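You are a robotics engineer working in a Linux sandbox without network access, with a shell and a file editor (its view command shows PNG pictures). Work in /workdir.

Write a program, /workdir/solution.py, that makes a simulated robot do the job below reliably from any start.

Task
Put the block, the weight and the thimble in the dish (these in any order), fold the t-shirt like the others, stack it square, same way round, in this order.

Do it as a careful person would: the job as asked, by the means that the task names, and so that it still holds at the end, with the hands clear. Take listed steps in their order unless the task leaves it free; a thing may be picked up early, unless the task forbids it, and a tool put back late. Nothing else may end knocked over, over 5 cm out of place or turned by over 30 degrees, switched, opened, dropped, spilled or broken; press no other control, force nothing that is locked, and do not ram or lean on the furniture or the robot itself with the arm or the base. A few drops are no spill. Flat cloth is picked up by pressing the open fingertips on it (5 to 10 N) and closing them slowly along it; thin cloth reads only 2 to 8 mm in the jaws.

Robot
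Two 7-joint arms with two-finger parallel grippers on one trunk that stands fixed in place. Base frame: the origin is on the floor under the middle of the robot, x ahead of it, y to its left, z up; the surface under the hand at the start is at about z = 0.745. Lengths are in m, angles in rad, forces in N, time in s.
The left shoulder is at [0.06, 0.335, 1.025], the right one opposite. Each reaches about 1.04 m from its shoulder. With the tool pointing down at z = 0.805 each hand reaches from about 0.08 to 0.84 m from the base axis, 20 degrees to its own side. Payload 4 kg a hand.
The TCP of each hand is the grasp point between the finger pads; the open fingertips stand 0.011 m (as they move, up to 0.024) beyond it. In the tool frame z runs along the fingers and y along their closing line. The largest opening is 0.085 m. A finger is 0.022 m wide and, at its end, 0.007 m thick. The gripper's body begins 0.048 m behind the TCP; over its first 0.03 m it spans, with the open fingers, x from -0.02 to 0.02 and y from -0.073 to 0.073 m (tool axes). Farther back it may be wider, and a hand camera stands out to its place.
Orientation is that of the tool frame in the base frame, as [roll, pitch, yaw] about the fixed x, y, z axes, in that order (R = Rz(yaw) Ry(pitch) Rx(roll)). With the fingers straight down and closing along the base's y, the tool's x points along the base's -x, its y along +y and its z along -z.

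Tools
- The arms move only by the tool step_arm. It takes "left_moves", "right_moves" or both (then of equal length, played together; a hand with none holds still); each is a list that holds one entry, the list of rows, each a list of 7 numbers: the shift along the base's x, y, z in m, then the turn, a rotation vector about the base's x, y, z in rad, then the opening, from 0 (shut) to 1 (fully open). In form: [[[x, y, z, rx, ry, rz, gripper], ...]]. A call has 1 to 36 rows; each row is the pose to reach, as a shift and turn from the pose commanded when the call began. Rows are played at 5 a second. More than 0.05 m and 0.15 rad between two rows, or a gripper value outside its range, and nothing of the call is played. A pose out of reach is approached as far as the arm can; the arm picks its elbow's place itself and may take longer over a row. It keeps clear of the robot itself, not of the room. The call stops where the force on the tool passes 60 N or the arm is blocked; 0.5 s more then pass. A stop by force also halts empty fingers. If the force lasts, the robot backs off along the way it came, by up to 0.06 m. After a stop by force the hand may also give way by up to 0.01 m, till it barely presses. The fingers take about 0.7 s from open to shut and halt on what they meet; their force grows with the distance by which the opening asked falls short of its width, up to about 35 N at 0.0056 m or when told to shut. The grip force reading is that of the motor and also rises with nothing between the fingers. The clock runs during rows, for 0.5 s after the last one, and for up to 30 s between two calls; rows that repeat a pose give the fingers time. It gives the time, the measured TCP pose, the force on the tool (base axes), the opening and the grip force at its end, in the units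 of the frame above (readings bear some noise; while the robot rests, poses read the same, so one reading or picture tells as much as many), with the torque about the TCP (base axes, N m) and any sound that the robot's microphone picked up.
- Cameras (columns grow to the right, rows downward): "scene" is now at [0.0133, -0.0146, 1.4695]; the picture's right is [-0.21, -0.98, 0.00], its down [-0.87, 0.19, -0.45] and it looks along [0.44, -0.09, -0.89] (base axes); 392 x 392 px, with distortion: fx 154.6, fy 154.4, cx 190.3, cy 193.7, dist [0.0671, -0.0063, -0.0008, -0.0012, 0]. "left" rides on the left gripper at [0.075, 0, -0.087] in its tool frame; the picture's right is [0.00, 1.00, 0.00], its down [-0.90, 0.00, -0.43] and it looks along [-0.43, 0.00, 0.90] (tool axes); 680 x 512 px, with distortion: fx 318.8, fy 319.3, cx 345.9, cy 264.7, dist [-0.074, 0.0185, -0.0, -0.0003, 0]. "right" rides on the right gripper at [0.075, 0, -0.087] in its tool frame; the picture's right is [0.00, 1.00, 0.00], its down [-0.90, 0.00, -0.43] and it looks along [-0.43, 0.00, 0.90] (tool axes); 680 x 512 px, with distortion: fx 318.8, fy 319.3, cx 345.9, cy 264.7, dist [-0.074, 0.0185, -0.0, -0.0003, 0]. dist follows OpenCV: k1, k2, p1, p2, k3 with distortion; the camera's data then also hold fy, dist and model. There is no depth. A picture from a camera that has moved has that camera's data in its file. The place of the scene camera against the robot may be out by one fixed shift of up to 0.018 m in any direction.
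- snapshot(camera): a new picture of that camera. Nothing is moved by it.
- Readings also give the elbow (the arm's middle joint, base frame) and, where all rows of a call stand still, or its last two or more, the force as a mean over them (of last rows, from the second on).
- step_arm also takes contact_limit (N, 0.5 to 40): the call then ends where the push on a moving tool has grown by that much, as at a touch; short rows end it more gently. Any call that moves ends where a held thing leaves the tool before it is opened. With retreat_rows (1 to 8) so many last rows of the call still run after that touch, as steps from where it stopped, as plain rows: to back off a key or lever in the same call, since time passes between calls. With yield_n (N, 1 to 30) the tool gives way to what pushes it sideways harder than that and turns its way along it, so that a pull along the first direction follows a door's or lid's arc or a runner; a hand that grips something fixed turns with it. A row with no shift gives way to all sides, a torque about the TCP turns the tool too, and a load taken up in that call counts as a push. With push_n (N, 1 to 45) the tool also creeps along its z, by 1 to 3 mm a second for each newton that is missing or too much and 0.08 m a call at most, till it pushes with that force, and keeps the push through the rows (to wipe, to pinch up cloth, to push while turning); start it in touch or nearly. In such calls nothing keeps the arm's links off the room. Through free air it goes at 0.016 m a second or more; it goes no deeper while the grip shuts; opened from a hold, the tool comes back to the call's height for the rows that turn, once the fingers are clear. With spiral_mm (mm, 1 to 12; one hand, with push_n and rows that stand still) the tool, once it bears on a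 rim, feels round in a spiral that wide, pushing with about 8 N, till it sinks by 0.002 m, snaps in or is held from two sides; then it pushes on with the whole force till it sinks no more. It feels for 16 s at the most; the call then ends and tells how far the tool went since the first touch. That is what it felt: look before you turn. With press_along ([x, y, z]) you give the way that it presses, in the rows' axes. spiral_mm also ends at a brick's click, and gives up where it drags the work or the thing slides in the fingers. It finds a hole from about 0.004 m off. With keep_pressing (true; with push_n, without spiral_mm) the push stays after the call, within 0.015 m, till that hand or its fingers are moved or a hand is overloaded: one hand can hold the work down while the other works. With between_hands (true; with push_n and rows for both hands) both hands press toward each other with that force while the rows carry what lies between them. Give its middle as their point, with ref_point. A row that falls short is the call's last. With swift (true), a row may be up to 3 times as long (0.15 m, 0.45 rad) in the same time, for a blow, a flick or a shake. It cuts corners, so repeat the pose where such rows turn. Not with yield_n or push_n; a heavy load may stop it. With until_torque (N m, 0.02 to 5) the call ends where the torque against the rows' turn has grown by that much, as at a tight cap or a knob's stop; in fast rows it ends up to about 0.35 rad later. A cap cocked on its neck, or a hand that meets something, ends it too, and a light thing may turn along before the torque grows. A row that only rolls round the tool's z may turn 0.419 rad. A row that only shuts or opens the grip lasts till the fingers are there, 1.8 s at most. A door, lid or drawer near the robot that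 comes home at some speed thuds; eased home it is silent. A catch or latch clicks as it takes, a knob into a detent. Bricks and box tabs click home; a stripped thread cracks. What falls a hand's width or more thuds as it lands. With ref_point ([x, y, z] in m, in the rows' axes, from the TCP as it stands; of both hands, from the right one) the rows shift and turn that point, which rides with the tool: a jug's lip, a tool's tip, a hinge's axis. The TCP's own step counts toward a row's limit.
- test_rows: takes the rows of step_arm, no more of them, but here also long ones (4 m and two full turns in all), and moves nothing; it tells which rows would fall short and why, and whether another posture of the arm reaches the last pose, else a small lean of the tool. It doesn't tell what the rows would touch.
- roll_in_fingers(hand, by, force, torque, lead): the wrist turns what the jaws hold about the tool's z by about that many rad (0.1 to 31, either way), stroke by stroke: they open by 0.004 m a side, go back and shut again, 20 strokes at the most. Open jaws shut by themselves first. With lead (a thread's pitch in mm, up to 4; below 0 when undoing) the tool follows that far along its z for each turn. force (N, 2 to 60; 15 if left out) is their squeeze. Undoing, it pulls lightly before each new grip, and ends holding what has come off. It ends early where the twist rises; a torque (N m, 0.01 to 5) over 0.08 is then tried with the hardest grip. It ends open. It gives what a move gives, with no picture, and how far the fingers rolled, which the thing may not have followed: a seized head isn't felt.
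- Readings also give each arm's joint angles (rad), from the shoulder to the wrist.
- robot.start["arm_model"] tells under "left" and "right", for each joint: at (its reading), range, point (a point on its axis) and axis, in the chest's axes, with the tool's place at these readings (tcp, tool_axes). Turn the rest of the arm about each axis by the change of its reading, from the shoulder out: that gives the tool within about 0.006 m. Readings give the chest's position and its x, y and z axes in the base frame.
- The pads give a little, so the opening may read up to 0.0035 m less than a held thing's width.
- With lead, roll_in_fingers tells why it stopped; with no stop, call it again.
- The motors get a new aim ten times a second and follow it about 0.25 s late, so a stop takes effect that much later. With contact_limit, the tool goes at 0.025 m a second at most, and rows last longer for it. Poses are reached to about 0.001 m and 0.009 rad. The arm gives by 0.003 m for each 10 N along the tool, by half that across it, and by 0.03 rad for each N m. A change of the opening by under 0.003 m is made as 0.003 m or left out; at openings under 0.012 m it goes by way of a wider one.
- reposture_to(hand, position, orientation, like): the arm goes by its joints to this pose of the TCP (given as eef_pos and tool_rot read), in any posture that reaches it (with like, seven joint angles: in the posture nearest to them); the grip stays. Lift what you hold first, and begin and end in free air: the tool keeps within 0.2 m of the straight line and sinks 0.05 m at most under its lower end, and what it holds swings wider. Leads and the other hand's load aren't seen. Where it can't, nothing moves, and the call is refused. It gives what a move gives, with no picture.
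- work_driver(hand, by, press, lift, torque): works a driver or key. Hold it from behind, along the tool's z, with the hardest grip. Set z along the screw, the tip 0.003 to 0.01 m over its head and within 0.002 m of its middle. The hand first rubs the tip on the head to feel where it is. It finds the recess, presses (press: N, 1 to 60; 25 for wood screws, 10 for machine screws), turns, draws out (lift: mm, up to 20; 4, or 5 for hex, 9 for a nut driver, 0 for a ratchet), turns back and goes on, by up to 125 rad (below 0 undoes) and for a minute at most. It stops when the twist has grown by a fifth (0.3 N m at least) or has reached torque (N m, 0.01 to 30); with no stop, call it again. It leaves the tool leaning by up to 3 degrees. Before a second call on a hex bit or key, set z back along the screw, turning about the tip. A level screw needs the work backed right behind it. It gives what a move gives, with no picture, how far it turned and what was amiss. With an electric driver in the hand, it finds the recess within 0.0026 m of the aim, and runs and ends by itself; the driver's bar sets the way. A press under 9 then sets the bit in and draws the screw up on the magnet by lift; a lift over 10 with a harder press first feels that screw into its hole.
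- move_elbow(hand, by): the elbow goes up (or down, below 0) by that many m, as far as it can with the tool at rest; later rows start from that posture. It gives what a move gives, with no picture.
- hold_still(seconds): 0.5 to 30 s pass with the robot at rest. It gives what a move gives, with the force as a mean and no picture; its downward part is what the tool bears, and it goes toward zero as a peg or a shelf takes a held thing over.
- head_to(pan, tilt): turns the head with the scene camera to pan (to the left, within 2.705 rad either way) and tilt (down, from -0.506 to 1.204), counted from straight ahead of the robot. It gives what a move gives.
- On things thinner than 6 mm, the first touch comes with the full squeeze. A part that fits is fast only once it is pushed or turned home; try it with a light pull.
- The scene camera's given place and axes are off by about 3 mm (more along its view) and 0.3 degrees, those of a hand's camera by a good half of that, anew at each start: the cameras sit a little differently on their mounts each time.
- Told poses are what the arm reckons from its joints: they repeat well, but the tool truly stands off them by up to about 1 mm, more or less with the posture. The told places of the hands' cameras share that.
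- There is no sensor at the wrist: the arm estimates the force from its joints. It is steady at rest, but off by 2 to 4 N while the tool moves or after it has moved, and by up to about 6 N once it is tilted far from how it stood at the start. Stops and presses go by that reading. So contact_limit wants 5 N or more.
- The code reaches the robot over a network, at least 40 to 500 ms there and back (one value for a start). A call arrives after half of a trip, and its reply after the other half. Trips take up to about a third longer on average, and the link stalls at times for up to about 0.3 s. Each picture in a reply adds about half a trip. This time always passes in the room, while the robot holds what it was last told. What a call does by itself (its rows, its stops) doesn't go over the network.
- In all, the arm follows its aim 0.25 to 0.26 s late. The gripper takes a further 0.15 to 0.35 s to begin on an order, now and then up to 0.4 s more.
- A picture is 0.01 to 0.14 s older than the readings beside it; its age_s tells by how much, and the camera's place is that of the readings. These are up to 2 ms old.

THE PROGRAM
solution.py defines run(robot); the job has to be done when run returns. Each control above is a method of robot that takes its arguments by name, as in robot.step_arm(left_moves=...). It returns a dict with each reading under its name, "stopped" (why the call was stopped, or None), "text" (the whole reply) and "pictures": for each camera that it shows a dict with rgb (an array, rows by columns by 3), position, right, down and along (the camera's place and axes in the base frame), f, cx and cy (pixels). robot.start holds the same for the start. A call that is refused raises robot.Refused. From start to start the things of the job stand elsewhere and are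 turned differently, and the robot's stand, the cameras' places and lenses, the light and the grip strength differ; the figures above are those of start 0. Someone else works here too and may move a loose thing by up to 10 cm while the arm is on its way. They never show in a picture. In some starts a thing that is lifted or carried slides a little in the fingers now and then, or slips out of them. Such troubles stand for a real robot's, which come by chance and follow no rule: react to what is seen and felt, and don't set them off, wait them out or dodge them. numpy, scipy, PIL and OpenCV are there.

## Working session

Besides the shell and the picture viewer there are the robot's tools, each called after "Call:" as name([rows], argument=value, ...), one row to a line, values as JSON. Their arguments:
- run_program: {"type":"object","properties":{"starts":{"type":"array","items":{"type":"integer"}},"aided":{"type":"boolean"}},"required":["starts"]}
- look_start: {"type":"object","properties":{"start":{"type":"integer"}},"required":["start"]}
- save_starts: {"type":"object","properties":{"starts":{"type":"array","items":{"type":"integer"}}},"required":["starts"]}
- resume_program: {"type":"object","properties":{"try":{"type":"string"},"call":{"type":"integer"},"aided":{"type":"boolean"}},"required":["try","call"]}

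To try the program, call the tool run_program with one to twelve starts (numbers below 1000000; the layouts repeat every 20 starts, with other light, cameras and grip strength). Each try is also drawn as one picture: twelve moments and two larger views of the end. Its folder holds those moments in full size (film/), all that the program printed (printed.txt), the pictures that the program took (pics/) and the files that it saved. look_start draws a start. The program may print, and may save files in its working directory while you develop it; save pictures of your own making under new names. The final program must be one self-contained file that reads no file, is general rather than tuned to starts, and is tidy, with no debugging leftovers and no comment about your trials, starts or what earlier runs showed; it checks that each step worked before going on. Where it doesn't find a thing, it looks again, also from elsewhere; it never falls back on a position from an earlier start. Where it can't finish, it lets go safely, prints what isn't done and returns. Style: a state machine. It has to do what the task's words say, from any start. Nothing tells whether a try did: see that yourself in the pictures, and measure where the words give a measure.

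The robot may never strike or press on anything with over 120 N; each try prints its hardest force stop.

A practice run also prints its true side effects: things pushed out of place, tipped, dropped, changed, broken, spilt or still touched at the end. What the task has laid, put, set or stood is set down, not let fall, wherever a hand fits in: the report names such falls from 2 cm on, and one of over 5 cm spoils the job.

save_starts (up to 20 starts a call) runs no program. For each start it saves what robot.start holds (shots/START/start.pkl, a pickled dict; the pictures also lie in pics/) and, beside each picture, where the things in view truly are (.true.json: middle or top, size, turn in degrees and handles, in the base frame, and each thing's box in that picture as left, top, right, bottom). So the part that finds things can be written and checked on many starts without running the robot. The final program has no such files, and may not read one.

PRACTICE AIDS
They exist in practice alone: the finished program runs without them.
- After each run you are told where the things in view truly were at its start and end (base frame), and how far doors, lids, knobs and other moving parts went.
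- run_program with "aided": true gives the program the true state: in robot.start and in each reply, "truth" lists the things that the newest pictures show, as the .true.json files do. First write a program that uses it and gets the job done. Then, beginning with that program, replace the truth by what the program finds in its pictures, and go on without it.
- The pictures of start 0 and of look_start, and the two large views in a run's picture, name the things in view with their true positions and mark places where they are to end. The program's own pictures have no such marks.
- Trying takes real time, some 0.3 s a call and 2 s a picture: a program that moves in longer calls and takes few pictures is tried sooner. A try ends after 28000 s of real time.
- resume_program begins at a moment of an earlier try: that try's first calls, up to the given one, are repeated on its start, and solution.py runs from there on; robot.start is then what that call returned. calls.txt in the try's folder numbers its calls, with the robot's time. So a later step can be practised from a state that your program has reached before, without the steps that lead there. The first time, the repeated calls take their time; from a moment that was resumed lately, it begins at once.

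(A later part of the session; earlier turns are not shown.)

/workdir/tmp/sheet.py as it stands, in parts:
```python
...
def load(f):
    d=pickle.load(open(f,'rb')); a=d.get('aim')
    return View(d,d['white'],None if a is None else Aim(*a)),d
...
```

```bash
cd /workdir; ls runs/041_start3014; cut -c1-420 runs/041_start3014/log.txt | head -90
```

```text
calls.txt
film
film.png
log.txt
pics
printed.txt
s_000_survey.pk
s_006_seek_dish.pk
s_009_clear_thing.pk
s_020_clear_thing.pk
s_031_clear_thing.pk
s_054_clear_thing.pk
s_066_check_dish.pk
s_068_fold_left.pk
s_075_fold_left.pk
s_081_fold_left.pk
s_087_fold_left.pk
s_093_fold_left.pk
s_099_fold_left.pk
solution.py
v00_survey_scene.pkl
v01_survey_left.pkl
v02_survey_right.pkl
v03_survey_right.pkl
v04_seek_dish_left.pkl
v05_clear_thing_left.pkl
v06_clear_thing_left.pkl
v07_clear_thing_right.pkl
v08_clear_thing_right.pkl
v09_clear_thing_right.pkl
v10_clear_thing_right.pkl
v11_clear_thing_left.pkl
v12_clear_thing_left.pkl
v13_clear_thing_left.pkl
v14_clear_thing_left.pkl
v15_clear_thing_left.pkl
v16_clear_thing_left.pkl
v17_clear_thing_left.pkl
v18_clear_thing_left.pkl
v19_clear_thing_left.pkl
v20_check_dish_left.pkl
v21_fold_left_right.pkl
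v22_fold_left_right.pkl
v23_fold_left_right.pkl
v24_fold_left_right.pkl
v25_fold_left_right.pkl
v26_fold_left_right.pkl
4 survey l [0.4   0.334 1.009] q[-0.09  0.12 -0.08  1.86  0.01  1.16  2.1 ] w85.2 F[ 0.  0. -1.] r [ 0.437 -0.324  1.077] q[ 2.14 -0.65  1.42  1.61  0.64  1.63  2.43] w85.2 F[-1.  0. -0.] 
5 survey l [0.4   0.334 1.009] q[-0.09  0.12 -0.08  1.86  0.01  1.16  2.1 ] w85.2 F[ 0.  0. -1.] r [ 0.55  -0.164  1.129] q[ 2.94 -0.75  1.8   0.93  0.78  1.89  2.32] w85.2 F[-2.  1.  1.] 
7 seek_dish l [0.4   0.335 1.009] q[-0.09  0.12 -0.08  1.86  0.01  1.16  2.1 ] w85.2 F[ 0.  0. -1.] r [ 0.4   -0.569  1.009] q[ 1.68 -0.52  1.9   1.66  0.52  1.32  1.62] w85.2 F[-2.  0. -0.] 
8 seek_dish l [0.498 0.13  0.969] q[ 0.38  0.48 -0.08  1.48  0.04  1.18  1.1 ] w85.2 F[ 0.  1. -0.] r [ 0.4   -0.569  1.009] q[ 1.68 -0.52  1.9   1.66  0.52  1.32  1.63] w85.2 F[-1. -0. -0.] 
10 clear_thing l [ 0.478 -0.168  0.879] q[ 0.84  0.96 -0.08  0.86  0.07  1.32  0.62] w85.2 F[0. 1. 0.] r [ 0.4   -0.569  1.009] q[ 1.68 -0.52  1.9   1.66  0.52  1.32  1.63] w85.2 F[-1. -0.  1.] 
12 clear_thing l [ 0.474 -0.161  0.823] q[ 0.85  1.   -0.06  0.97  0.06  1.18  0.62] w85.2 F[ 1.  0. -1.] r [ 0.4   -0.569  1.009] q[ 1.68 -0.52  1.9   1.66  0.52  1.32  1.63] w85.2 F[-1. -0.  1.] 
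13 clear_thing l [ 0.475 -0.161  0.778] q[ 0.84  1.05 -0.06  1.    0.06  1.09  0.62] w85.2 F[-0.  1.  1.] r [ 0.4   -0.569  1.009] q[ 1.68 -0.52  1.9   1.66  0.52  1.32  1.62] w85.2 F[-1. -0.  1.] 
14 clear_thing l [ 0.475 -0.161  0.777] q[ 0.84  1.05 -0.06  1.01  0.06  1.08  0.62] w44.9 F[ 1. -0. -0.] r [ 0.4   -0.569  1.009] q[ 1.68 -0.52  1.9   1.66  0.52  1.32  1.62] w85.2 F[-2. -0.  1.] 
15 clear_thing l [0.493 0.146 0.809] q[ 0.08  0.74 -0.5   1.73  0.48  0.79  2.32] w44.9 F[ 0. -1. -2.] r [ 0.4   -0.569  1.009] q[ 1.68 -0.53  1.9   1.66  0.52  1.32  1.62] w85.2 F[-1. -0.  1.] 
17 clear_thing l [0.495 0.145 0.808] q[ 0.08  0.75 -0.5   1.72  0.48  0.79  2.32] w44.9 F[-0. -1. -3.] r [ 0.4   -0.569  1.009] q[ 1.68 -0.52  1.9   1.66  0.52  1.32  1.62] w85.2 F[-1. -0.  1.] 
18 clear_thing l [0.496 0.146 0.778] q[ 0.1   0.8  -0.48  1.73  0.52  0.74  2.31] w44.9 F[-0. -0.  0.] r [ 0.4   -0.569  1.009] q[ 1.68 -0.52  1.9   1.66  0.52  1.32  1.62] w85.2 F[-1. -1.  1.] stopped in row 8 (left hand): the force 
19 clear_thing l [0.496 0.146 0.778] q[ 0.09  0.8  -0.48  1.74  0.51  0.74  2.31] w54.5 F[-0. -0.  0.] r [ 0.4   -0.569  1.009] q[ 1.68 -0.52  1.9   1.66  0.52  1.32  1.62] w85.2 F[-1. -1.  1.] 
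20 clear_thing l [0.497 0.147 0.828] q[ 0.05  0.72 -0.54  1.7   0.46  0.85  2.36] w54.5 F[-0.  0. -2.] r [ 0.4   -0.569  1.009] q[ 1.68 -0.52  1.9   1.66  0.52  1.32  1.62] w85.2 F[-1. -0.  1.] 
21 clear_thing l [0.399 0.33  1.009] q[-0.37  0.15 -0.42  1.84  0.06  1.17  2.04] w85.2 F[ 2. -1. -1.] r [ 0.4   -0.569  1.009] q[ 1.68 -0.52  1.9   1.66  0.52  1.32  1.62] w85.2 F[-1.  0.  1.] 
22 clear_thing l [0.399 0.33  1.009] q[-0.37  0.15 -0.42  1.84  0.06  1.17  2.04] w85.2 F[ 1. -1. -1.] r [ 0.61  -0.256  0.875] q[ 2.78 -0.91  2.22  1.38  0.74  1.22  0.95] w85.2 F[-0. -0.  1.] 
24 clear_thing l [0.399 0.33  1.009] q[-0.37  0.15 -0.42  1.84  0.06  1.17  2.04] w85.2 F[ 1. -1. -1.] r [ 0.608 -0.256  0.82 ] q[ 2.79 -0.97  2.26  1.44  0.79  1.11  0.9 ] w85.2 F[-1.  0.  1.] 
26 clear_thing l [0.399 0.33  1.009] q[-0.37  0.15 -0.42  1.84  0.06  1.17  2.04] w85.2 F[ 1. -1. -1.] r [ 0.609 -0.256  0.775] q[ 2.8  -1.04  2.3   1.45  0.84  1.04  0.88] w85.2 F[-1.  0.  0.] 
27 clear_thing l [0.399 0.33  1.009] q[-0.37  0.15 -0.42  1.84  0.06  1.17  2.04] w85.2 F[ 1. -1. -1.] r [ 0.609 -0.256  0.775] q[ 2.8  -1.04  2.3   1.46  0.84  1.03  0.88] w43.9 F[-0.  0.  3.] 
28 clear_thing l [0.399 0.33  1.009] q[-0.37  0.15 -0.42  1.84  0.06  1.17  2.04] w85.2 F[ 1. -0. -1.] r [ 0.515 -0.04   0.805] q[ 3.06 -1.35  1.63  1.51  1.35  1.52  0.16] w43.7 F[-1. -0. -1.] 
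29 clear_thing l [0.399 0.33  1.009] q[-0.37  0.15 -0.42  1.84  0.06  1.17  2.04] w85.2 F[ 1. -0. -1.] r [ 0.515 -0.038  0.776] q[ 3.06 -1.39  1.66  1.52  1.39  1.48  0.14] w43.7 F[-0.  2.  1.] stopped in row 4 (right hand): the force
30 clear_thing l [0.399 0.33  1.009] q[-0.37  0.15 -0.42  1.84  0.06  1.17  2.04] w85.2 F[ 1. -0. -1.] r [ 0.514 -0.04   0.776] q[ 3.06 -1.39  1.66  1.53  1.39  1.48  0.14] w64.1 F[-0.  1.  1.] 
31 clear_thing l [0.399 0.33  1.009] q[-0.37  0.15 -0.42  1.84  0.06  1.17  2.04] w85.2 F[ 1. -0. -1.] r [ 0.516 -0.041  0.88 ] q[ 3.06 -1.19  1.63  1.44  1.19  1.56  0.22] w64.1 F[-1. -0.  0.] 
32 clear_thing l [0.4   0.33  1.009] q[-0.37  0.15 -0.42  1.84  0.06  1.17  2.04] w85.2 F[ 1. -0. -1.] r [ 0.606 -0.254  0.873] q[ 2.66 -1.24  1.6   1.4   1.24  1.6   0.66] w85.2 F[-0.  1.  1.] 
34 clear_thing l [0.399 0.33  1.009] q[-0.37  0.15 -0.42  1.84  0.06  1.17  2.04] w85.2 F[ 1.  0. -1.] r [ 0.612 -0.265  0.97 ] q[ 2.68 -1.13  1.5   1.22  1.18  1.78  1.11] w85.2 F[-1.  0.  0.] 
36 clear_thing l [0.399 0.33  1.009] q[-0.37  0.15 -0.42  1.84  0.06  1.17  2.04] w85.2 F[ 1.  0. -1.] r [ 0.399 -0.568  1.009] q[ 1.69 -1.01  1.28  1.66  0.97  1.76  1.13] w85.2 F[-1. -0. -0.] 
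37 clear_thing l [0.499 0.133 0.969] q[ 0.14  0.51 -0.44  1.48  0.22  1.19  1.31] w85.2 F[-1.  2.  0.] r [ 0.399 -0.568  1.009] q[ 1.69 -1.01  1.28  1.66  0.97  1.75  1.13] w85.2 F[-1.  1.  0.] 
39 clear_thing l [ 0.607 -0.156  0.968] q[ 0.64  1.02 -0.36  0.51  0.33  1.43  1.1 ] w85.2 F[ 0. -0.  0.] r [ 0.399 -0.568  1.009] q[ 1.69 -1.01  1.28  1.66  0.97  1.75  1.13] w85.2 F[-1. -0.  0.] 
41 clear_thing l [0.564 0.02  0.969] q[ 0.38  0.77 -0.39  1.    0.27  1.41  1.2 ] w85.2 F[ 1.  0. -0.] r [ 0.399 -0.568  1.009] q[ 1.69 -1.01  1.28  1.66  0.97  1.75  1.13] w85.2 F[-2. -1.  0.] 
43 clear_thing l [ 0.511 -0.035  0.875] q[ 0.53  0.81 -0.3   1.23  0.24  1.13  0.73] w85.2 F[-0.  1.  1.] r [ 0.399 -0.568  1.009] q[ 1.69 -1.01  1.28  1.67  0.97  1.75  1.13] w85.2 F[-1. -1.  0.] 
45 clear_thing l [ 0.512 -0.034  0.82 ] q[ 0.53  0.88 -0.29  1.28  0.26  1.02  0.72] w85.2 F[ 1.  1. -1.] r [ 0.399 -0.568  1.009] q[ 1.69 -1.01  1.28  1.66  0.97  1.75  1.13] w85.2 F[-1. -1.  0.] 
47 clear_thing l [ 0.512 -0.036  0.776] q[ 0.54  0.94 -0.27  1.32  0.27  0.92  0.7 ] w85.2 F[2. 0. 1.] r [ 0.399 -0.568  1.009] q[ 1.69 -1.01  1.28  1.66  0.97  1.75  1.13] w85.2 F[-1. -1.  0.] 
48 clear_thing l [ 0.512 -0.036  0.776] q[ 0.54  0.94 -0.27  1.32  0.27  0.92  0.7 ] w43.2 F[2. 0. 1.] r [ 0.399 -0.568  1.009] q[ 1.69 -1.01  1.28  1.66  0.97  1.75  1.13] w85.2 F[-1. -1.  0.] 
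49 clear_thing l [0.455 0.098 0.805] q[ 0.33  0.69 -0.3   1.78  0.29  0.71  0.79] w43.2 F[ 0. -1. -2.] r [ 0.399 -0.568  1.009] q[ 1.69 -1.01  1.28  1.66  0.97  1.75  1.13] w85.2 F[-0. -1. -0.] 
51 clear_thing l [0.456 0.095 0.805] q[ 0.34  0.69 -0.3   1.78  0.29  0.71  0.78] w43.2 F[ 1.  0. -2.] r [ 0.399 -0.568  1.009] q[ 1.69 -1.01  1.28  1.66  0.97  1.75  1.13] w85.2 F[-0. -1. -0.] 
52 clear_thing l [0.456 0.095 0.778] q[ 0.35  0.74 -0.28  1.79  0.31  0.65  0.77] w43.2 F[ 0.  1. -2.] r [ 0.399 -0.568  1.009] q[ 1.69 -1.01  1.28  1.66  0.97  1.75  1.13] w85.2 F[-0. -1.  0.] stopped in row 8 (left hand): the force 
53 clear_thing l [0.456 0.095 0.778] q[ 0.35  0.74 -0.28  1.79  0.31  0.65  0.77] w52.3 F[0. 1. 0.] r [ 0.399 -0.568  1.009] q[ 1.69 -1.01  1.28  1.66  0.97  1.75  1.13] w85.2 F[-1. -1.  0.] 
54 clear_thing l [0.456 0.095 0.828] q[ 0.32  0.65 -0.32  1.76  0.28  0.77  0.8 ] w52.3 F[ 0.  0. -3.] r [ 0.399 -0.568  1.009] q[ 1.69 -1.01  1.28  1.66  0.97  1.75  1.13] w85.2 F[-0. -1. -0.] 
55 clear_thing l [ 0.589 -0.078  0.876] q[ 0.56  1.04 -0.3   0.72  0.26  1.4   0.8 ] w84.7 F[-1.  1. -1.] r [ 0.399 -0.568  1.009] q[ 1.69 -1.01  1.28  1.66  0.97  1.75  1.13] w85.2 F[-1. -1.  0.] 
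57 clear_thing l [ 0.585 -0.075  0.82 ] q[ 0.55  1.08 -0.29  0.84  0.27  1.25  0.79] w61.2 F[ 0.  1. -1.] r [ 0.399 -0.568  1.009] q[ 1.69 -1.01  1.28  1.66  0.97  1.75  1.13] w85.2 F[-1. -1.  1.] 
59 clear_thing l [ 0.586 -0.074  0.776] q[ 0.55  1.13 -0.28  0.88  0.28  1.17  0.79] w60.7 F[0. 0. 0.] r [ 0.399 -0.568  1.009] q[ 1.69 -1.01  1.28  1.66  0.97  1.75  1.13] w85.2 F[-1. -1.  1.] 
60 clear_thing l [ 0.586 -0.074  0.776] q[ 0.55  1.13 -0.28  0.88  0.28  1.17  0.79] w19.7 F[0. 0. 0.] r [ 0.399 -0.568  1.009] q[ 1.69 -1.01  1.28  1.66  0.97  1.75  1.13] w85.2 F[-1. -1.  1.] 
61 clear_thing l [0.546 0.094 0.806] q[ 0.27  0.83 -0.31  1.46  0.29  0.9   0.9 ] w19.7 F[-0. -1. -2.] r [ 0.399 -0.568  1.009] q[ 1.69 -1.01  1.28  1.66  0.97  1.75  1.13] w85.2 F[-1.  0.  0.] 
63 clear_thing l [0.542 0.094 0.806] q[ 0.28  0.82 -0.31  1.49  0.3   0.88  0.89] w19.7 F[ 0. -0. -1.] r [ 0.399 -0.568  1.009] q[ 1.69 -1.01  1.28  1.66  0.97  1.75  1.13] w85.2 F[-1.  0.  0.] 
64 clear_thing l [0.542 0.094 0.777] q[ 0.28  0.86 -0.29  1.51  0.31  0.82  0.88] w19.7 F[-0.  1.  2.] r [ 0.399 -0.568  1.009] q[ 1.69 -1.01  1.28  1.66  0.97  1.75  1.13] w85.2 F[-1.  0.  1.] stopped in row 8 (left hand): the force 
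65 clear_thing l [0.542 0.094 0.777] q[ 0.28  0.86 -0.29  1.51  0.31  0.81  0.88] w28.8 F[-0.  1.  1.] r [ 0.399 -0.568  1.009] q[ 1.69 -1.01  1.28  1.66  0.97  1.75  1.13] w85.2 F[-1.  0.  1.] 
66 clear_thing l [0.541 0.095 0.827] q[ 0.27  0.78 -0.32  1.48  0.28  0.92  0.9 ] w28.8 F[ 0. -0. -3.] r [ 0.399 -0.568  1.009] q[ 1.69 -1.01  1.28  1.66  0.97  1.75  1.13] w85.2 F[-1. -0.  1.] 
67 check_dish l [0.492 0.132 0.968] q[ 0.18  0.49 -0.39  1.51  0.19  1.18  0.97] w85.2 F[ 2. -1. -0.] r [ 0.399 -0.568  1.009] q[ 1.69 -1.01  1.28  1.66  0.97  1.75  1.13] w85.2 F[-1. -0.  1.] 
69 fold_left l [0.4   0.33  1.009] q[-0.52  0.16 -0.59  1.84  0.09  1.17  2.  ] w85.2 F[-1. -1. -1.] r [ 0.399 -0.568  1.009] q[ 1.69 -1.01  1.28  1.67  0.97  1.75  1.13] w85.2 F[-2. -1.  0.] 
70 fold_left l [0.4   0.33  1.009] q[-0.52  0.16 -0.59  1.84  0.09  1.17  2.  ] w85.2 F[-1. -1. -1.] r [ 0.556 -0.168  1.129] q[ 2.94 -0.82  1.64  0.91  0.91  1.96  2.28] w85.2 F[-1.  0.  0.] 
72 fold_left l [0.634 0.102 0.902] q[ 0.16  0.84 -0.54  1.15  0.52  1.18  1.78] w53.3 F[-1.  1. -0.] r [ 0.441 -0.045  0.932] q[ 3.06 -1.04  1.59  1.58  1.04  1.58  1.64] w44.9 F[-1. -0.  0.] 
73 fold_left l [0.633 0.101 0.902] q[ 0.16  0.84 -0.55  1.16  0.53  1.18  1.78] w52.8 F[0. 2. 0.] r [ 0.44  -0.046  0.932] q[ 3.06 -1.04  1.59  1.58  1.04  1.59  1.63] w44.9 F[-1.  1.  1.] 
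74 fold_left l [0.633 0.102 0.903] q[ 0.16  0.84 -0.55  1.16  0.53  1.18  1.78] w52.8 F[ 0.  1. -0.] r [ 0.4   -0.568  1.01 ] q[ 1.66 -0.91  1.4   1.66  0.89  1.65  1.23] w85.2 F[-0.  1.  1.] 
75 fold_left l [0.4   0.332 1.01 ] q[-0.54  0.16 -0.61  1.84  0.1   1.17  1.99] w84.7 F[ 1.  0. -1.] r [ 0.4   -0.568  1.01 ] q[ 1.66 -0.91  1.4   1.66  0.89  1.65  1.23] w85.2 F[-0.  0.  1.] 
76 fold_left l [0.4   0.332 1.01 ] q[-0.53  0.16 -0.61  1.84  0.11  1.17  1.99] w84.7 F[ 1.  0. -0.] r [ 0.556 -0.166  1.129] q[ 2.94 -0.83  1.63  0.91  0.92  1.96  2.27] w85.2 F[-1.  0.  0.] 
78 fold_left l [0.634 0.103 0.904] q[ 0.15  0.85 -0.56  1.15  0.54  1.18  1.77] w53.3 F[ 0. -0. -2.] r [ 0.44  -0.045  0.931] q[ 3.06 -0.99  1.66  1.59  0.99  1.52  1.68] w44.9 F[-1.  0.  1.] 
79 fold_left l [0.633 0.101 0.902] q[ 0.16  0.86 -0.56  1.14  0.54  1.19  1.77] w53.3 F[ 0. -0. -0.] r [ 0.44  -0.046  0.932] q[ 3.06 -1.04  1.59  1.59  1.04  1.58  1.64] w45.1 F[-1.  0.  0.] 
80 fold_left l [0.633 0.101 0.902] q[ 0.16  0.85 -0.56  1.15  0.54  1.19  1.77] w53.3 F[-0. -1. -1.] r [ 0.4   -0.568  1.01 ] q[ 1.66 -0.9   1.41  1.66  0.89  1.65  1.23] w84.7 F[-1.  0.  1.] 
81 fold_left l [0.4   0.332 1.009] q[-0.56  0.17 -0.64  1.84  0.1   1.17  2.  ] w85.2 F[-0.  1. -1.] r [ 0.4   -0.568  1.009] q[ 1.66 -0.9   1.4   1.66  0.89  1.65  1.23] w84.7 F[-1.  1.  1.] 
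82 fold_left l [0.4   0.332 1.009] q[-0.56  0.17 -0.63  1.84  0.1   1.17  2.  ] w85.2 F[-0.  2.  0.] r [ 0.556 -0.167  1.129] q[ 2.94 -0.83  1.64  0.91  0.91  1.96  2.27] w84.7 F[-2.  1.  1.] 
84 fold_left l [0.634 0.101 0.901] q[ 0.16  0.86 -0.57  1.15  0.55  1.19  1.75] w53.5 F[-0.  1. -0.] r [ 0.441 -0.045  0.933] q[ 3.06 -0.96  1.69  1.58  0.97  1.5   1.7 ] w44.9 F[-1. -0.  1.] 
85 fold_left l [0.633 0.102 0.903] q[ 0.14  0.85 -0.58  1.16  0.55  1.18  1.75] w53.3 F[-1.  1. -1.] r [ 0.441 -0.045  0.933] q[ 3.06 -1.03  1.6   1.59  1.04  1.57  1.63] w44.9 F[-1.  1. -0.] 
86 fold_left l [0.633 0.102 0.903] q[ 0.14  0.85 -0.58  1.16  0.55  1.18  1.75] w53.3 F[-1.  0. -1.] r [ 0.4   -0.567  1.009] q[ 1.66 -0.89  1.42  1.66  0.88  1.63  1.24] w85.2 F[-1.  2.  0.] 
87 fold_left l [0.401 0.332 1.009] q[-0.57  0.17 -0.66  1.84  0.12  1.17  1.98] w84.7 F[ 0.  0. -1.] r [ 0.4   -0.567  1.009] q[ 1.66 -0.88  1.42  1.66  0.88  1.63  1.24] w85.2 F[-1.  1.  0.] 
88 fold_left l [0.401 0.332 1.009] q[-0.57  0.17 -0.66  1.84  0.12  1.17  1.98] w84.7 F[ 0.  0. -1.] r [ 0.557 -0.167  1.129] q[ 2.94 -0.83  1.65  0.9   0.91  1.96  2.28] w85.2 F[-1. -0.  1.] 
90 fold_left l [0.634 0.102 0.902] q[ 0.15  0.86 -0.58  1.14  0.55  1.2   1.75] w52.8 F[-1.  1. -0.] r [ 0.441 -0.045  0.932] q[ 3.06 -1.03  1.59  1.59  1.04  1.58  1.63] w45.1 F[-1.  0.  2.] 
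91 fold_left l [0.633 0.102 0.902] q[ 0.14  0.85 -0.59  1.16  0.56  1.18  1.75] w52.8 F[-2.  0. -1.] r [ 0.443 -0.046  0.935] q[ 3.06 -1.04  1.58  1.57  1.04  1.6   1.65] w45.1 F[-1.  2.  2.] 
92 fold_left l [0.634 0.102 0.903] q[ 0.14  0.85 -0.59  1.16  0.56  1.18  1.75] w52.8 F[-1.  0. -0.] r [ 0.4   -0.568  1.009] q[ 1.66 -0.91  1.4   1.66  0.89  1.65  1.23] w84.7 F[-1.  0.  0.] 
93 fold_left l [0.4   0.332 1.009] q[-0.61  0.18 -0.7   1.83  0.13  1.18  1.97] w85.2 F[ 1.  0. -2.] r [ 0.4   -0.568  1.009] q[ 1.66 -0.91  1.4   1.66  0.89  1.65  1.23] w84.7 F[-2.  0.  0.] 
94 fold_left l [0.4   0.333 1.008] q[-0.61  0.18 -0.7   1.83  0.13  1.18  1.97] w85.2 F[ 0.  0. -1.] r [ 0.557 -0.166  1.129] q[ 2.94 -0.83  1.63  0.9   0.93  1.97  2.27] w84.7 F[-0.  0.  0.] 
96 fold_left l [0.633 0.102 0.902] q[ 0.14  0.86 -0.61  1.15  0.58  1.21  1.74] w53.3 F[-1.  1.  0.] r [ 0.442 -0.045  0.932] q[ 3.06 -1.03  1.6   1.58  1.04  1.58  1.65] w44.9 F[-1. -1.  1.] 
97 fold_left l [0.633 0.101 0.903] q[ 0.13  0.86 -0.62  1.16  0.58  1.19  1.74] w53.3 F[-0. -0. -0.] r [ 0.441 -0.045  0.933] q[ 3.06 -1.04  1.59  1.59  1.05  1.58  1.62] w45.1 F[-2.  0.  1.] 
98 fold_left l [0.633 0.102 0.903] q[ 0.13  0.86 -0.62  1.16  0.58  1.19  1.74] w53.3 F[0. 0. 0.] r [ 0.4   -0.568  1.009] q[ 1.66 -0.91  1.4   1.66  0.89  1.65  1.22] w85.2 F[-1.  1.  0.] 
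99 fold_left l [0.4   0.332 1.009] q[-0.62  0.18 -0.71  1.84  0.13  1.17  1.98] w84.7 F[ 0. -0. -2.] r [ 0.4   -0.568  1.009] q[ 1.66 -0.91  1.4   1.66  0.89  1.65  1.22] w85.2 F[-0.  2.  0.] 
100 fold_left l [0.4   0.332 1.009] q[-0.62  0.18 -0.71  1.84  0.13  1.17  1.98] w84.7 F[ 0.  1. -1.] r [ 0.557 -0.166  1.129] q[ 2.95 -0.83  1.63  0.9   0.93  1.97  2.28] w85.2 F[-1. -1. -0.] 
102 fold_left l [0.633 0.101 0.902] q[ 0.13  0.87 -0.62  1.14  0.58  1.21  1.74] w53.5 F[ 0.  0. -0.] r [ 0.441 -0.046  0.933] q[ 3.06 -1.04  1.59  1.58  1.04  1.58  1.64] w45.1 F[-1.  1. -0.] 
103 fold_left l [0.633 0.102 0.902] q[ 0.13  0.87 -0.64  1.15  0.61  1.21  1.72] w53.3 F[-2.  1. -1.] r [ 0.441 -0.045  0.932] q[ 3.06 -1.05  1.58  1.59  1.05  1.59  1.62] w45.1 F[-2.  1. -0.] 
```

```bash
cd /workdir; python - <<'E'
import pickle,glob,numpy as np
np.set_printoptions(precision=2,suppress=True,linewidth=200)
fs=sorted(glob.glob('shots/*/start.pkl'),key=lambda f:int(f.split('/')[1]))
for f in fs:
    s=pickle.load(open(f,'rb'))
    print(f.split('/')[1],np.array(s['left_joint angles']),np.array(s['right_joint angles']),np.array(s['left_eef_pos']),np.array(s['right_eef_pos']))
for h in ('left','right'):
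    m=s['arm_model'][h]
    print(m if not isinstance(m,dict) else {k:v for k,v in m.items()})
E
for d in runs/0[0-4]*/log.txt; do head -1 $d | sed "s|^|$d |" | grep -o "^runs/[^/]*\|q\[[^]]*\]" | tr '\n' ' '; echo; done | awk '{print}' | sort -k2 | awk -F'q\\[' '{split($3,a," "); if (a[1]+0>1.2) print}' | head -40
```

```text
0 [-0.08  0.33 -0.72  1.5   0.22  1.4   2.49] [-0.52  0.38 -1.25  1.54  0.37  1.48  2.4 ] [0.43 0.15 1.06] [ 0.42 -0.2   1.08]
1 [ 0.66  0.77  0.06  0.65 -0.04  1.72  2.52] [-0.03  0.59  0.62  1.35 -0.34  1.31 -2.48] [ 0.54 -0.03  1.06] [ 0.54 -0.52  0.98]
2 [-0.41  0.57 -1.12  1.42  0.51  1.46  2.44] [-0.47  0.74 -1.07  1.38  0.65  1.4   2.54] [0.5  0.22 1.04] [ 0.56 -0.29  0.98]
3 [ 0.07  0.31 -0.53  1.48  0.15  1.39  2.54] [-0.44  0.47 -0.94  1.56  0.39  1.31  2.59] [0.44 0.15 1.06] [ 0.48 -0.25  1.01]
4 [-0.42  0.65 -1.08  1.38  0.57  1.45  2.5 ] [-0.46  0.6  -0.99  1.5   0.51  1.32  2.56] [0.53 0.25 1.02] [ 0.52 -0.27  0.99]
5 [-0.19  0.52 -0.74  1.5   0.35  1.26  2.55] [-0.39  0.55 -0.99  1.53  0.47  1.32  2.48] [0.5  0.2  0.99] [ 0.49 -0.23  1.  ]
6 [-0.31  0.49 -0.93  1.36  0.39  1.48  2.54] [-0.39  0.52 -1.03  1.41  0.44  1.45  2.51] [0.5  0.22 1.06] [ 0.5  -0.23  1.05]
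7 [ 0.46  0.51 -0.28  1.4   0.14  1.25  2.39] [ 0.15  0.58  0.87  1.31 -0.43  1.45 -2.45] [0.46 0.04 0.99] [ 0.54 -0.5   1.02]
8 [ 0.7   0.32 -0.09  1.52  0.03  1.29  2.36] [ 0.39  0.7   1.16  1.36 -0.63  1.48 -2.42] [0.38 0.03 1.03] [ 0.56 -0.44  1.  ]
9 [-0.46  0.65 -1.24  1.48  0.62  1.45  2.35] [-0.44  0.62 -1.05  1.46  0.55  1.37  2.5 ] [0.5  0.22 1.02] [ 0.52 -0.25  1.  ]
10 [ 0.22  0.36 -0.44  1.34  0.15  1.48  2.49] [-0.67  0.57 -1.37  1.47  0.56  1.54  2.46] [0.45 0.11 1.08] [ 0.47 -0.27  1.07]
11 [-0.04  0.37 -0.41  1.4   0.15  1.4   2.77] [-0.38  0.54 -0.98  1.52  0.46  1.32  2.5 ] [0.5  0.22 1.06] [ 0.49 -0.23  1.  ]
12 [-0.12  0.41 -0.54  1.47  0.21  1.32  2.71] [-0.19  0.56 -0.83  1.43  0.41  1.33  2.48] [0.5  0.22 1.03] [ 0.51 -0.18  1.  ]
13 [ 0.21  0.34 -0.41  1.4   0.13  1.44  2.52] [-0.42  0.56 -1.03  1.57  0.49  1.3   2.47] [0.44 0.12 1.07] [ 0.49 -0.23  0.99]
14 [ 0.06  0.53 -0.5   1.39  0.25  1.28  2.57] [-0.56  0.63 -0.99  1.48  0.53  1.32  2.67] [0.52 0.16 0.99] [ 0.53 -0.32  0.98]
15 [ 0.2   0.35 -0.46  1.35  0.15  1.48  2.49] [ 0.54  0.46  0.96  1.51 -0.38  1.37 -2.69] [0.45 0.11 1.08] [ 0.51 -0.37  1.03]
16 [-0.1   0.48 -0.65  1.37  0.29  1.38  2.59] [-0.65  0.54 -1.12  1.54  0.49  1.37  2.63] [0.51 0.19 1.03] [ 0.49 -0.31  1.02]
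17 [-0.11  0.26 -0.65  1.53  0.15  1.4   2.6 ] [-0.66  0.58 -1.37  1.48  0.57  1.54  2.44] [0.42 0.18 1.07] [ 0.47 -0.27  1.06]
18 [-0.17  0.49 -0.73  1.44  0.33  1.34  2.57] [-0.38  0.57 -1.09  1.42  0.51  1.44  2.44] [0.51 0.2  1.02] [ 0.5  -0.21  1.04]
19 [-0.61  0.86 -1.36  1.42  0.83  1.51  2.43] [-0.43  0.58 -1.13  1.48  0.53  1.41  2.43] [0.55 0.31 0.98] [ 0.49 -0.23  1.02]
21 [ 0.36  0.65 -0.37  0.93  0.22  1.6   2.48] [ 0.44  0.39  0.88  1.62 -0.31  1.28 -2.65] [0.54 0.05 1.06] [ 0.48 -0.4   1.01]
27 [ 0.38  0.41 -0.32  1.33  0.13  1.41  2.45] [ 0.66  0.46  1.09  1.64 -0.42  1.3  -2.64] [0.45 0.07 1.05] [ 0.49 -0.36  1.  ]
30 [ 0.17  0.62 -0.53  1.22  0.3   1.38  2.46] [ 0.78  0.49  1.22  1.62 -0.47  1.36 -2.64] [0.54 0.09 1.  ] [ 0.49 -0.34  1.02]
34 [ 0.04  0.58 -0.65  1.29  0.35  1.37  2.47] [ 0.64  0.59  1.34  1.63 -0.58  1.4  -2.38] [0.53 0.13 1.01] [ 0.48 -0.4   1.  ]
39 [-0.03  0.28 -0.58  1.53  0.15  1.38  2.57] [-0.28  0.49 -0.9   1.37  0.38  1.46  2.55] [0.43 0.17 1.06] [ 0.5  -0.21  1.06]
41 [ 0.78  0.38 -0.07  1.38  0.03  1.38  2.3 ] [ 0.33  0.21  0.89  1.59 -0.17  1.41 -2.57] [ 0.38 -0.01  1.05] [ 0.42 -0.47  1.08]
50 [-0.02  0.57 -0.72  1.27  0.37  1.43  2.47] [ 0.47  0.42  0.92  1.64 -0.35  1.25 -2.62] [0.52 0.14 1.03] [ 0.48 -0.4   0.99]
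70 [ 0.14  0.38 -0.56  1.4   0.2   1.41  2.44] [-0.78  0.68 -1.52  1.62  0.68  1.5   2.36] [0.45 0.11 1.06] [ 0.46 -0.3   1.03]
126 [-0.08  0.55 -0.7   1.38  0.35  1.34  2.51] [-0.44  0.57 -1.11  1.49  0.52  1.4   2.44] [0.52 0.17 1.01] [ 0.49 -0.23  1.02]
208 [ 0.73  0.37 -0.07  1.54  0.03  1.23  2.33] [ 0.46  0.41  0.9   1.63 -0.34  1.26 -2.64] [0.38 0.01 1.  ] [ 0.48 -0.4   1.  ]
316 [ 0.2   0.41 -0.51  1.42  0.2   1.37  2.42] [-0.78  0.68 -1.52  1.62  0.68  1.5   2.36] [0.45 0.1  1.04] [ 0.46 -0.3   1.03]
423 [ 0.38  0.4  -0.3   1.32  0.12  1.44  2.47] [-0.68  0.6  -1.4   1.5   0.59  1.53  2.43] [0.45 0.07 1.06] [ 0.47 -0.27  1.06]
{'at': [0.38066, 0.40282, -0.2988, 1.31668, 0.11606, 1.43798, 2.46632], 'range': [[-3.05433, 3.05433], [-2.19911, 2.19911], [-3.05433, 3.05433], [0.03491, 2.53073], [-3.05433, 3.05433], [-2.04204, 2.04204], [-3.05433, 3.05433]], 'point': [[0.06, 0.33, -0.1284], [0.062, 0.335, 0.0], [0.141, 0.3103, 0.1935], [0.2137, 0.2746, 0.3878], [0.3715, 0.1409, 0.3611], [0.4535, 0.0754, 0.3472], [0.4535, 0.075, 0.1798]], 'axis': [[0.0, 0.0, -1.0], [0.3715, 0.9284, 0.0], [0.364, -0.1457, 0.9199], [0.6065, 0.7866, -0.1154], [0.7756, -0.6173, -0.1314], [0.6227, 0.7825, -0.0007], [0.0004, -0.0012, -1.0]], 'slides': [False, False, False, False, False, False, False], 'tcp': [0.4535, 0.0749, 0.0377], 'tool_axes': [[-1.0, -0.0031, -0.0004], [-0.0031, 1.0, -0.0012], [0.0004, -0.0012, -1.0]]}
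{'at': [-0.67789, 0.59935, -1.39644, 1.50098, 0.58975, 1.52996, 2.43142], 'range': [[-3.05433, 3.05433], [-2.19911, 2.19911], [-3.05433, 3.05433], [0.03491, 2.53073], [-3.05433, 3.05433], [-2.04204, 2.04204], [-3.05433, 3.05433]], 'point': [[0.06, -0.33, -0.1284], [0.0566, -0.3342, 0.0], [0.1451, -0.4136, 0.1737], [0.2342, -0.4839, 0.351], [0.3888, -0.3441, 0.3462], [0.469, -0.275, 0.3419], [0.469, -0.2748, 0.1745]], 'axis': [[0.0, 0.0, 1.0], [0.6272, 0.7789, 0.0], [-0.4394, 0.3538, -0.8257], [-0.5246, 0.6451, 0.5556], [-0.758, -0.651, 0.0401], [-0.6515, 0.7587, -0.0002], [-0.0007, -0.0003, 1.0]], 'slides': [False, False, False, False, False, False, False], 'tcp': [0.4691, -0.2748, 0.0324], 'tool_axes': [[-1.0, 0.0007, -0.0007], [0.0007, 1.0, 0.0003], [0.0007, 0.0003, -1.0]]}
runs/041_start3014 q[-0.09  0.12 -0.08  1.86  0.01  1.16  2.1 ] q[ 2.14 -0.65  1.42  1.61  0.64  1.63  2.43] 
runs/041_start3010 q[-0.34  0.14 -0.36  1.84  0.05  1.17  2.05] q[ 2.14 -0.66  1.43  1.65  0.65  1.6   2.41] 
```

Call:
save_starts(starts=[3010,3014,3000,3001,3002,3003,3005,3006,3007,3008,3012,3018])

```text
shots/3010: start.pkl, pics/000_scene.true.json, pics/000_right.true.json, pics/000_left.true.json
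shots/3014: start.pkl, pics/000_scene.true.json, pics/000_right.true.json, pics/000_left.true.json
shots/3000: start.pkl, pics/000_scene.true.json, pics/000_right.true.json, pics/000_left.true.json
shots/3001: start.pkl, pics/000_scene.true.json, pics/000_right.true.json, pics/000_left.true.json
shots/3002: start.pkl, pics/000_scene.true.json, pics/000_right.true.json, pics/000_left.true.json
shots/3003: start.pkl, pics/000_scene.true.json, pics/000_right.true.json, pics/000_left.true.json
shots/3005: start.pkl, pics/000_scene.true.json, pics/000_right.true.json, pics/000_left.true.json
shots/3006: start.pkl, pics/000_scene.true.json, pics/000_right.true.json, pics/000_left.true.json
shots/3007: start.pkl, pics/000_scene.true.json, pics/000_right.true.json, pics/000_left.true.json
shots/3008: start.pkl, pics/000_scene.true.json, pics/000_right.true.json, pics/000_left.true.json
shots/3012: start.pkl, pics/000_scene.true.json, pics/000_right.true.json, pics/000_left.true.json
shots/3018: start.pkl, pics/000_scene.true.json, pics/000_right.true.json, pics/000_left.true.json
```

```bash
cd /workdir; python - <<'E'
import pickle,glob,numpy as np
np.set_printoptions(precision=2,suppress=True,linewidth=200)
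fs=sorted(glob.glob('shots/30??/start.pkl'),key=lambda f:int(f.split('/')[1]))
for f in fs:
    s=pickle.load(open(f,'rb'))
    print(f.split('/')[1],np.array(s['left_joint angles']),np.array(s['right_joint angles']),np.array(s['left_eef_pos']),np.array(s['right_eef_pos']), np.array(s['right_elbow']))
E
echo; for d in runs/0[0-4]*/log.txt; do head -1 $d | sed "s|^|$d |" | grep -o "^runs/[^/]*\|q\[[^]]*\]" | tr '\n' ' '; echo; done | awk '{split($1,a,"_"); if (!(a[2] in s)) {s[a[2]]=1; print}}' | cut -c1-130
```

```text
3000 [ 0.24  0.34 -0.39  1.36  0.13  1.47  2.52] [-0.7   0.68 -1.46  1.6   0.68  1.48  2.34] [0.44 0.12 1.08] [ 0.47 -0.28  1.02] [ 0.25 -0.51  1.35]
3001 [ 0.88  0.34  0.14  1.45 -0.05  1.35  2.4 ] [-0.    0.63  0.71  1.25 -0.41  1.4  -2.46] [0.38 0.01 1.04] [ 0.56 -0.53  1.  ] [ 0.31 -0.34  1.36]
3002 [-0.12  0.47 -0.67  1.38  0.29  1.39  2.59] [-0.63  0.67 -1.39  1.56  0.66  1.47  2.35] [0.51 0.19 1.04] [ 0.48 -0.26  1.02] [ 0.26 -0.49  1.36]
3003 [-0.09  0.58 -0.73  1.43  0.39  1.28  2.47] [ 0.45  0.53  0.94  1.39 -0.42  1.43 -2.67] [0.52 0.16 0.98] [ 0.54 -0.38  1.03] [ 0.26 -0.24  1.39]
3005 [-0.02  0.58 -0.67  1.38  0.36  1.31  2.48] [-0.45  0.47 -0.93  1.59  0.4   1.27  2.59] [0.52 0.15 0.99] [ 0.48 -0.26  1.  ] [ 0.23 -0.42  1.4 ]
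3006 [-0.07  0.3  -0.68  1.46  0.19  1.45  2.53] [-0.21  0.3  -0.81  1.54  0.22  1.4   2.52] [0.43 0.16 1.08] [ 0.42 -0.18  1.07] [ 0.17 -0.36  1.43]
3007 [ 0.37  0.65 -0.38  0.9   0.23  1.62  2.48] [ 0.32  0.61  0.9   1.4  -0.47  1.36 -2.55] [0.54 0.04 1.07] [ 0.55 -0.43  0.99] [ 0.29 -0.26  1.37]
3008 [ 0.2   0.62 -0.51  1.18  0.29  1.41  2.46] [ 0.35  0.6   0.9   1.44 -0.47  1.33 -2.56] [0.54 0.09 1.01] [ 0.55 -0.42  0.98] [ 0.29 -0.25  1.37]
3010 [ 0.07  0.59 -0.59  1.33  0.33  1.31  2.48] [ 2.14 -0.66  1.43  1.65  0.65  1.6   2.41] [0.53 0.13 0.99] [ 0.44 -0.32  1.06] [ 0.21 -0.54  1.36]
3012 [-0.04  0.47 -0.5   1.52  0.24  1.2   2.65] [-0.15  0.31 -0.78  1.49  0.22  1.44  2.5 ] [0.51 0.2  0.98] [ 0.43 -0.16  1.08] [ 0.18 -0.36  1.43]
3014 [ 0.34  0.43 -0.38  1.36  0.15  1.38  2.43] [ 2.14 -0.65  1.42  1.61  0.64  1.63  2.43] [0.45 0.07 1.04] [ 0.44 -0.32  1.08] [ 0.2  -0.53  1.36]
3018 [ 0.01  0.32 -0.62  1.43  0.18  1.45  2.51] [-0.66  0.67 -1.42  1.57  0.66  1.48  2.35] [0.44 0.15 1.08] [ 0.47 -0.27  1.02] [ 0.26 -0.5   1.36]

runs/034_start40 q[-0.34  0.14 -0.19  1.84  0.03  1.17  2.09] q[ 0.59  0.52  1.08  1.51 -0.46  1.39 -2.62] 
runs/034_start44 q[-0.39  0.16 -0.08  1.8   0.01  1.18  2.1 ] q[-0.29  0.49 -0.89  1.39  0.37  1.44  2.56] 
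runs/034_start47 q[-0.28  0.13 -0.28  1.84  0.04  1.17  2.07] q[ 0.38  0.51  1.06  1.41 -0.44  1.47 -2.47] 
runs/034_start48 q[ 0.31  0.12  0.22  1.86 -0.03  1.16  2.15] q[ 0.44  0.31  0.96  1.55 -0.26  1.41 -2.61] 
runs/034_start49 q[-0.61  0.18 -0.37  1.8   0.07  1.18  2.04] q[-0.23  0.52 -0.87  1.38  0.39  1.42  2.52] 
runs/034_start51 q[-0.57  0.18 -0.3   1.8   0.05  1.18  2.05] q[-0.23  0.57 -0.89  1.44  0.44  1.34  2.46] 
runs/034_start52 q[-0.72  0.19 -0.5   1.8   0.1   1.17  2.  ] q[-0.19  0.56 -0.86  1.4   0.43  1.36  2.47] 
runs/034_start53 q[-0.63  0.18 -0.4   1.81  0.07  1.17  2.04] q[-0.16  0.31 -0.79  1.5   0.22  1.42  2.5 ] 
runs/034_start55 q[-0.35  0.14 -0.22  1.84  0.03  1.17  2.08] q[-0.78  0.64 -1.5   1.58  0.64  1.52  2.4 ] 
runs/034_start58 q[-1.06  0.28 -0.94  1.78  0.24  1.2   1.85] q[-0.5   0.59 -1.    1.53  0.51  1.31  2.58] 
runs/034_start61 q[ 0.04  0.13 -0.09  1.85  0.01  1.16  2.1 ] q[ 0.36  0.24  0.88  1.58 -0.19  1.4  -2.6 ] 
runs/034_start90 q[-0.22  0.13 -0.24  1.85  0.04  1.16  2.07] q[-0.58  0.53 -1.    1.57  0.46  1.3   2.65] 
runs/035_start0 q[-0.47  0.15 -0.37  1.83  0.06  1.17  2.04] q[-0.52  0.38 -1.25  1.54  0.37  1.48  2.4 ] 
runs/035_start1 q[ 0.39  0.13  0.29  1.86 -0.04  1.17  2.16] q[-0.03  0.59  0.62  1.35 -0.34  1.31 -2.48] 
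runs/035_start10 q[-0.14  0.13 -0.15  1.85  0.02  1.17  2.09] q[-0.67  0.57 -1.37  1.47  0.56  1.54  2.46] 
runs/035_start11 q[-0.36  0.16 -0.07  1.81  0.01  1.18  2.1 ] q[-0.38  0.54 -0.98  1.52  0.46  1.32  2.5 ] 
runs/035_start2 q[-1.    0.25 -0.86  1.79  0.2   1.19  1.9 ] q[-0.47  0.74 -1.07  1.38  0.65  1.4   2.54] 
runs/035_start3 q[-0.32  0.14 -0.18  1.84  0.02  1.17  2.09] q[-0.44  0.47 -0.94  1.56  0.39  1.31  2.59] 
runs/035_start4 q[-1.    0.25 -0.85  1.79  0.2   1.19  1.89] q[-0.46  0.6  -0.99  1.5   0.51  1.32  2.56] 
runs/035_start5 q[-0.65  0.18 -0.41  1.8   0.07  1.17  2.03] q[-0.39  0.55 -0.99  1.53  0.47  1.32  2.48] 
runs/035_start6 q[-0.81  0.2  -0.6   1.8   0.12  1.18  1.98] q[-0.39  0.52 -1.03  1.41  0.44  1.45  2.51] 
runs/035_start7 q[-0.01  0.12  0.01  1.85  0.    1.17  2.11] q[ 0.15  0.58  0.87  1.31 -0.43  1.45 -2.45] 
runs/035_start8 q[ 0.3   0.13  0.19  1.85 -0.03  1.17  2.15] q[ 0.39  0.7   1.16  1.36 -0.63  1.48 -2.42] 
runs/035_start9 q[-1.12  0.3  -1.06  1.79  0.28  1.21  1.8 ] q[-0.44  0.62 -1.05  1.46  0.55  1.37  2.5 ] 
runs/037_start1010 q[-0.49  0.16 -0.55  1.84  0.09  1.17  2.01] q[-0.01  0.52 -0.42  2.08  0.08  0.53  2.72] 
runs/039_start1001 q[ 0.02  0.13 -0.11  1.85  0.01  1.16  2.09] q[ 0.63  0.39  1.14  1.6  -0.36  1.38 -2.58] 
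runs/039_start1008 q[ 0.31  0.13  0.18  1.85 -0.03  1.17  2.15] q[ 0.45  0.4   0.88  1.62 -0.32  1.27 -2.66] 
runs/039_start1014 q[-0.12  0.13 -0.09  1.85  0.01  1.17  2.1 ] q[-0.67  0.67 -1.43  1.58  0.67  1.48  2.35] 
runs/039_start1016 q[-0.49  0.15 -0.38  1.83  0.06  1.17  2.05] q[-0.48  0.55 -1.09  1.54  0.49  1.36  2.48] 
runs/039_start2007 q[-0.1   0.12 -0.1   1.86  0.02  1.16  2.1 ] q[ 0.66  0.48  1.12  1.6  -0.44  1.34 -2.62] 
runs/039_start2008 q[-0.05  0.13 -0.19  1.84  0.03  1.16  2.09] q[ 0.73  0.41  1.18  1.64 -0.39  1.35 -2.63] 
runs/039_start2014 q[-0.24  0.13 -0.27  1.85  0.04  1.17  2.08] q[ 0.51  0.52  0.98  1.42 -0.43  1.43 -2.67] 
runs/039_start208 q[ 0.31  0.13  0.2   1.85 -0.03  1.17  2.14] q[ 0.46  0.41  0.9   1.63 -0.34  1.26 -2.64] 
runs/041_start3010 q[-0.34  0.14 -0.36  1.84  0.05  1.17  2.05] q[ 2.14 -0.66  1.43  1.65  0.65  1.6   2.41] 
runs/041_start3014 q[-0.09  0.12 -0.08  1.86  0.01  1.16  2.1 ] q[ 2.14 -0.65  1.42  1.61  0.64  1.63  2.43] 
```

Call:
save_starts(starts=[5000,5001,5002,5003,5004,5005,5006,5007,5008,5009,5010,5011,5012,5013,5014,5015,5016,5017,5018,5019])

```text
shots/5000: start.pkl, pics/000_scene.true.json, pics/000_right.true.json, pics/000_left.true.json
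shots/5001: start.pkl, pics/000_scene.true.json, pics/000_right.true.json, pics/000_left.true.json
shots/5002: start.pkl, pics/000_scene.true.json, pics/000_right.true.json, pics/000_left.true.json
shots/5003: start.pkl, pics/000_scene.true.json, pics/000_right.true.json, pics/000_left.true.json
shots/5004: start.pkl, pics/000_scene.true.json, pics/000_right.true.json, pics/000_left.true.json
shots/5005: start.pkl, pics/000_scene.true.json, pics/000_right.true.json, pics/000_left.true.json
shots/5006: start.pkl, pics/000_scene.true.json, pics/000_right.true.json, pics/000_left.true.json
shots/5007: start.pkl, pics/000_scene.true.json, pics/000_right.true.json, pics/000_left.true.json
shots/5008: start.pkl, pics/000_scene.true.json, pics/000_right.true.json, pics/000_left.true.json
shots/5009: start.pkl, pics/000_scene.true.json, pics/000_right.true.json, pics/000_left.true.json
shots/5010: start.pkl, pics/000_scene.true.json, pics/000_right.true.json, pics/000_left.true.json
shots/5011: start.pkl, pics/000_scene.true.json, pics/000_right.true.json, pics/000_left.true.json
shots/5012: start.pkl, pics/000_scene.true.json, pics/000_right.true.json, pics/000_left.true.json
shots/5013: start.pkl, pics/000_scene.true.json, pics/000_right.true.json, pics/000_left.true.json
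shots/5014: start.pkl, pics/000_scene.true.json, pics/000_right.true.json, pics/000_left.true.json
shots/5015: start.pkl, pics/000_scene.true.json, pics/000_right.true.json, pics/000_left.true.json
shots/5016: start.pkl, pics/000_scene.true.json, pics/000_right.true.json, pics/000_left.true.json
shots/5017: start.pkl, pics/000_scene.true.json, pics/000_right.true.json, pics/000_left.true.json
shots/5018: start.pkl, pics/000_scene.true.json, pics/000_right.true.json, pics/000_left.true.json
shots/5019: start.pkl, pics/000_scene.true.json, pics/000_right.true.json, pics/000_left.true.json
```

Call:
save_starts(starts=[5020,5021,5022,5023,5024,5025,5026,5027,5028,5029,5030,5031,5032,5033,5034,5035,5036,5037,5038,5039])

```text
shots/5020: start.pkl, pics/000_scene.true.json, pics/000_right.true.json, pics/000_left.true.json
shots/5021: start.pkl, pics/000_scene.true.json, pics/000_right.true.json, pics/000_left.true.json
shots/5022: start.pkl, pics/000_scene.true.json, pics/000_right.true.json, pics/000_left.true.json
shots/5023: start.pkl, pics/000_scene.true.json, pics/000_right.true.json, pics/000_left.true.json
shots/5024: start.pkl, pics/000_scene.true.json, pics/000_right.true.json, pics/000_left.true.json
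shots/5025: start.pkl, pics/000_scene.true.json, pics/000_right.true.json, pics/000_left.true.json
shots/5026: start.pkl, pics/000_scene.true.json, pics/000_right.true.json, pics/000_left.true.json
shots/5027: start.pkl, pics/000_scene.true.json, pics/000_right.true.json, pics/000_left.true.json
shots/5028: start.pkl, pics/000_scene.true.json, pics/000_right.true.json, pics/000_left.true.json
shots/5029: start.pkl, pics/000_scene.true.json, pics/000_right.true.json, pics/000_left.true.json
shots/5030: start.pkl, pics/000_scene.true.json, pics/000_right.true.json, pics/000_left.true.json
shots/5031: start.pkl, pics/000_scene.true.json, pics/000_right.true.json, pics/000_left.true.json
shots/5032: start.pkl, pics/000_scene.true.json, pics/000_right.true.json, pics/000_left.true.json
shots/5033: start.pkl, pics/000_scene.true.json, pics/000_right.true.json, pics/000_left.true.json
shots/5034: start.pkl, pics/000_scene.true.json, pics/000_right.true.json, pics/000_left.true.json
shots/5035: start.pkl, pics/000_scene.true.json, pics/000_right.true.json, pics/000_left.true.json
shots/5036: start.pkl, pics/000_scene.true.json, pics/000_right.true.json, pics/000_left.true.json
shots/5037: start.pkl, pics/000_scene.true.json, pics/000_right.true.json, pics/000_left.true.json
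shots/5038: start.pkl, pics/000_scene.true.json, pics/000_right.true.json, pics/000_left.true.json
shots/5039: start.pkl, pics/000_scene.true.json, pics/000_right.true.json, pics/000_left.true.json
```

Call:
save_starts(starts=[5040,5041,5043,5047,5048,5050,5054,5060,5061,5063,5067,5068,5070,5074,5080,5081,5087,5088,5090,5094])

```text
shots/5040: start.pkl, pics/000_scene.true.json, pics/000_right.true.json, pics/000_left.true.json
shots/5041: start.pkl, pics/000_scene.true.json, pics/000_right.true.json, pics/000_left.true.json
shots/5043: start.pkl, pics/000_scene.true.json, pics/000_right.true.json, pics/000_left.true.json
shots/5047: start.pkl, pics/000_scene.true.json, pics/000_right.true.json, pics/000_left.true.json
shots/5048: start.pkl, pics/000_scene.true.json, pics/000_right.true.json, pics/000_left.true.json
shots/5050: start.pkl, pics/000_scene.true.json, pics/000_right.true.json, pics/000_left.true.json
shots/5054: start.pkl, pics/000_scene.true.json, pics/000_right.true.json, pics/000_left.true.json
shots/5060: start.pkl, pics/000_scene.true.json, pics/000_right.true.json, pics/000_left.true.json
shots/5061: start.pkl, pics/000_scene.true.json, pics/000_right.true.json, pics/000_left.true.json
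shots/5063: start.pkl, pics/000_scene.true.json, pics/000_right.true.json, pics/000_left.true.json
shots/5067: start.pkl, pics/000_scene.true.json, pics/000_right.true.json, pics/000_left.true.json
shots/5068: start.pkl, pics/000_scene.true.json, pics/000_right.true.json, pics/000_left.true.json
shots/5070: start.pkl, pics/000_scene.true.json, pics/000_right.true.json, pics/000_left.true.json
shots/5074: start.pkl, pics/000_scene.true.json, pics/000_right.true.json, pics/000_left.true.json
shots/5080: start.pkl, pics/000_scene.true.json, pics/000_right.true.json, pics/000_left.true.json
shots/5081: start.pkl, pics/000_scene.true.json, pics/000_right.true.json, pics/000_left.true.json
shots/5087: start.pkl, pics/000_scene.true.json, pics/000_right.true.json, pics/000_left.true.json
shots/5088: start.pkl, pics/000_scene.true.json, pics/000_right.true.json, pics/000_left.true.json
shots/5090: start.pkl, pics/000_scene.true.json, pics/000_right.true.json, pics/000_left.true.json
shots/5094: start.pkl, pics/000_scene.true.json, pics/000_right.true.json, pics/000_left.true.json
```

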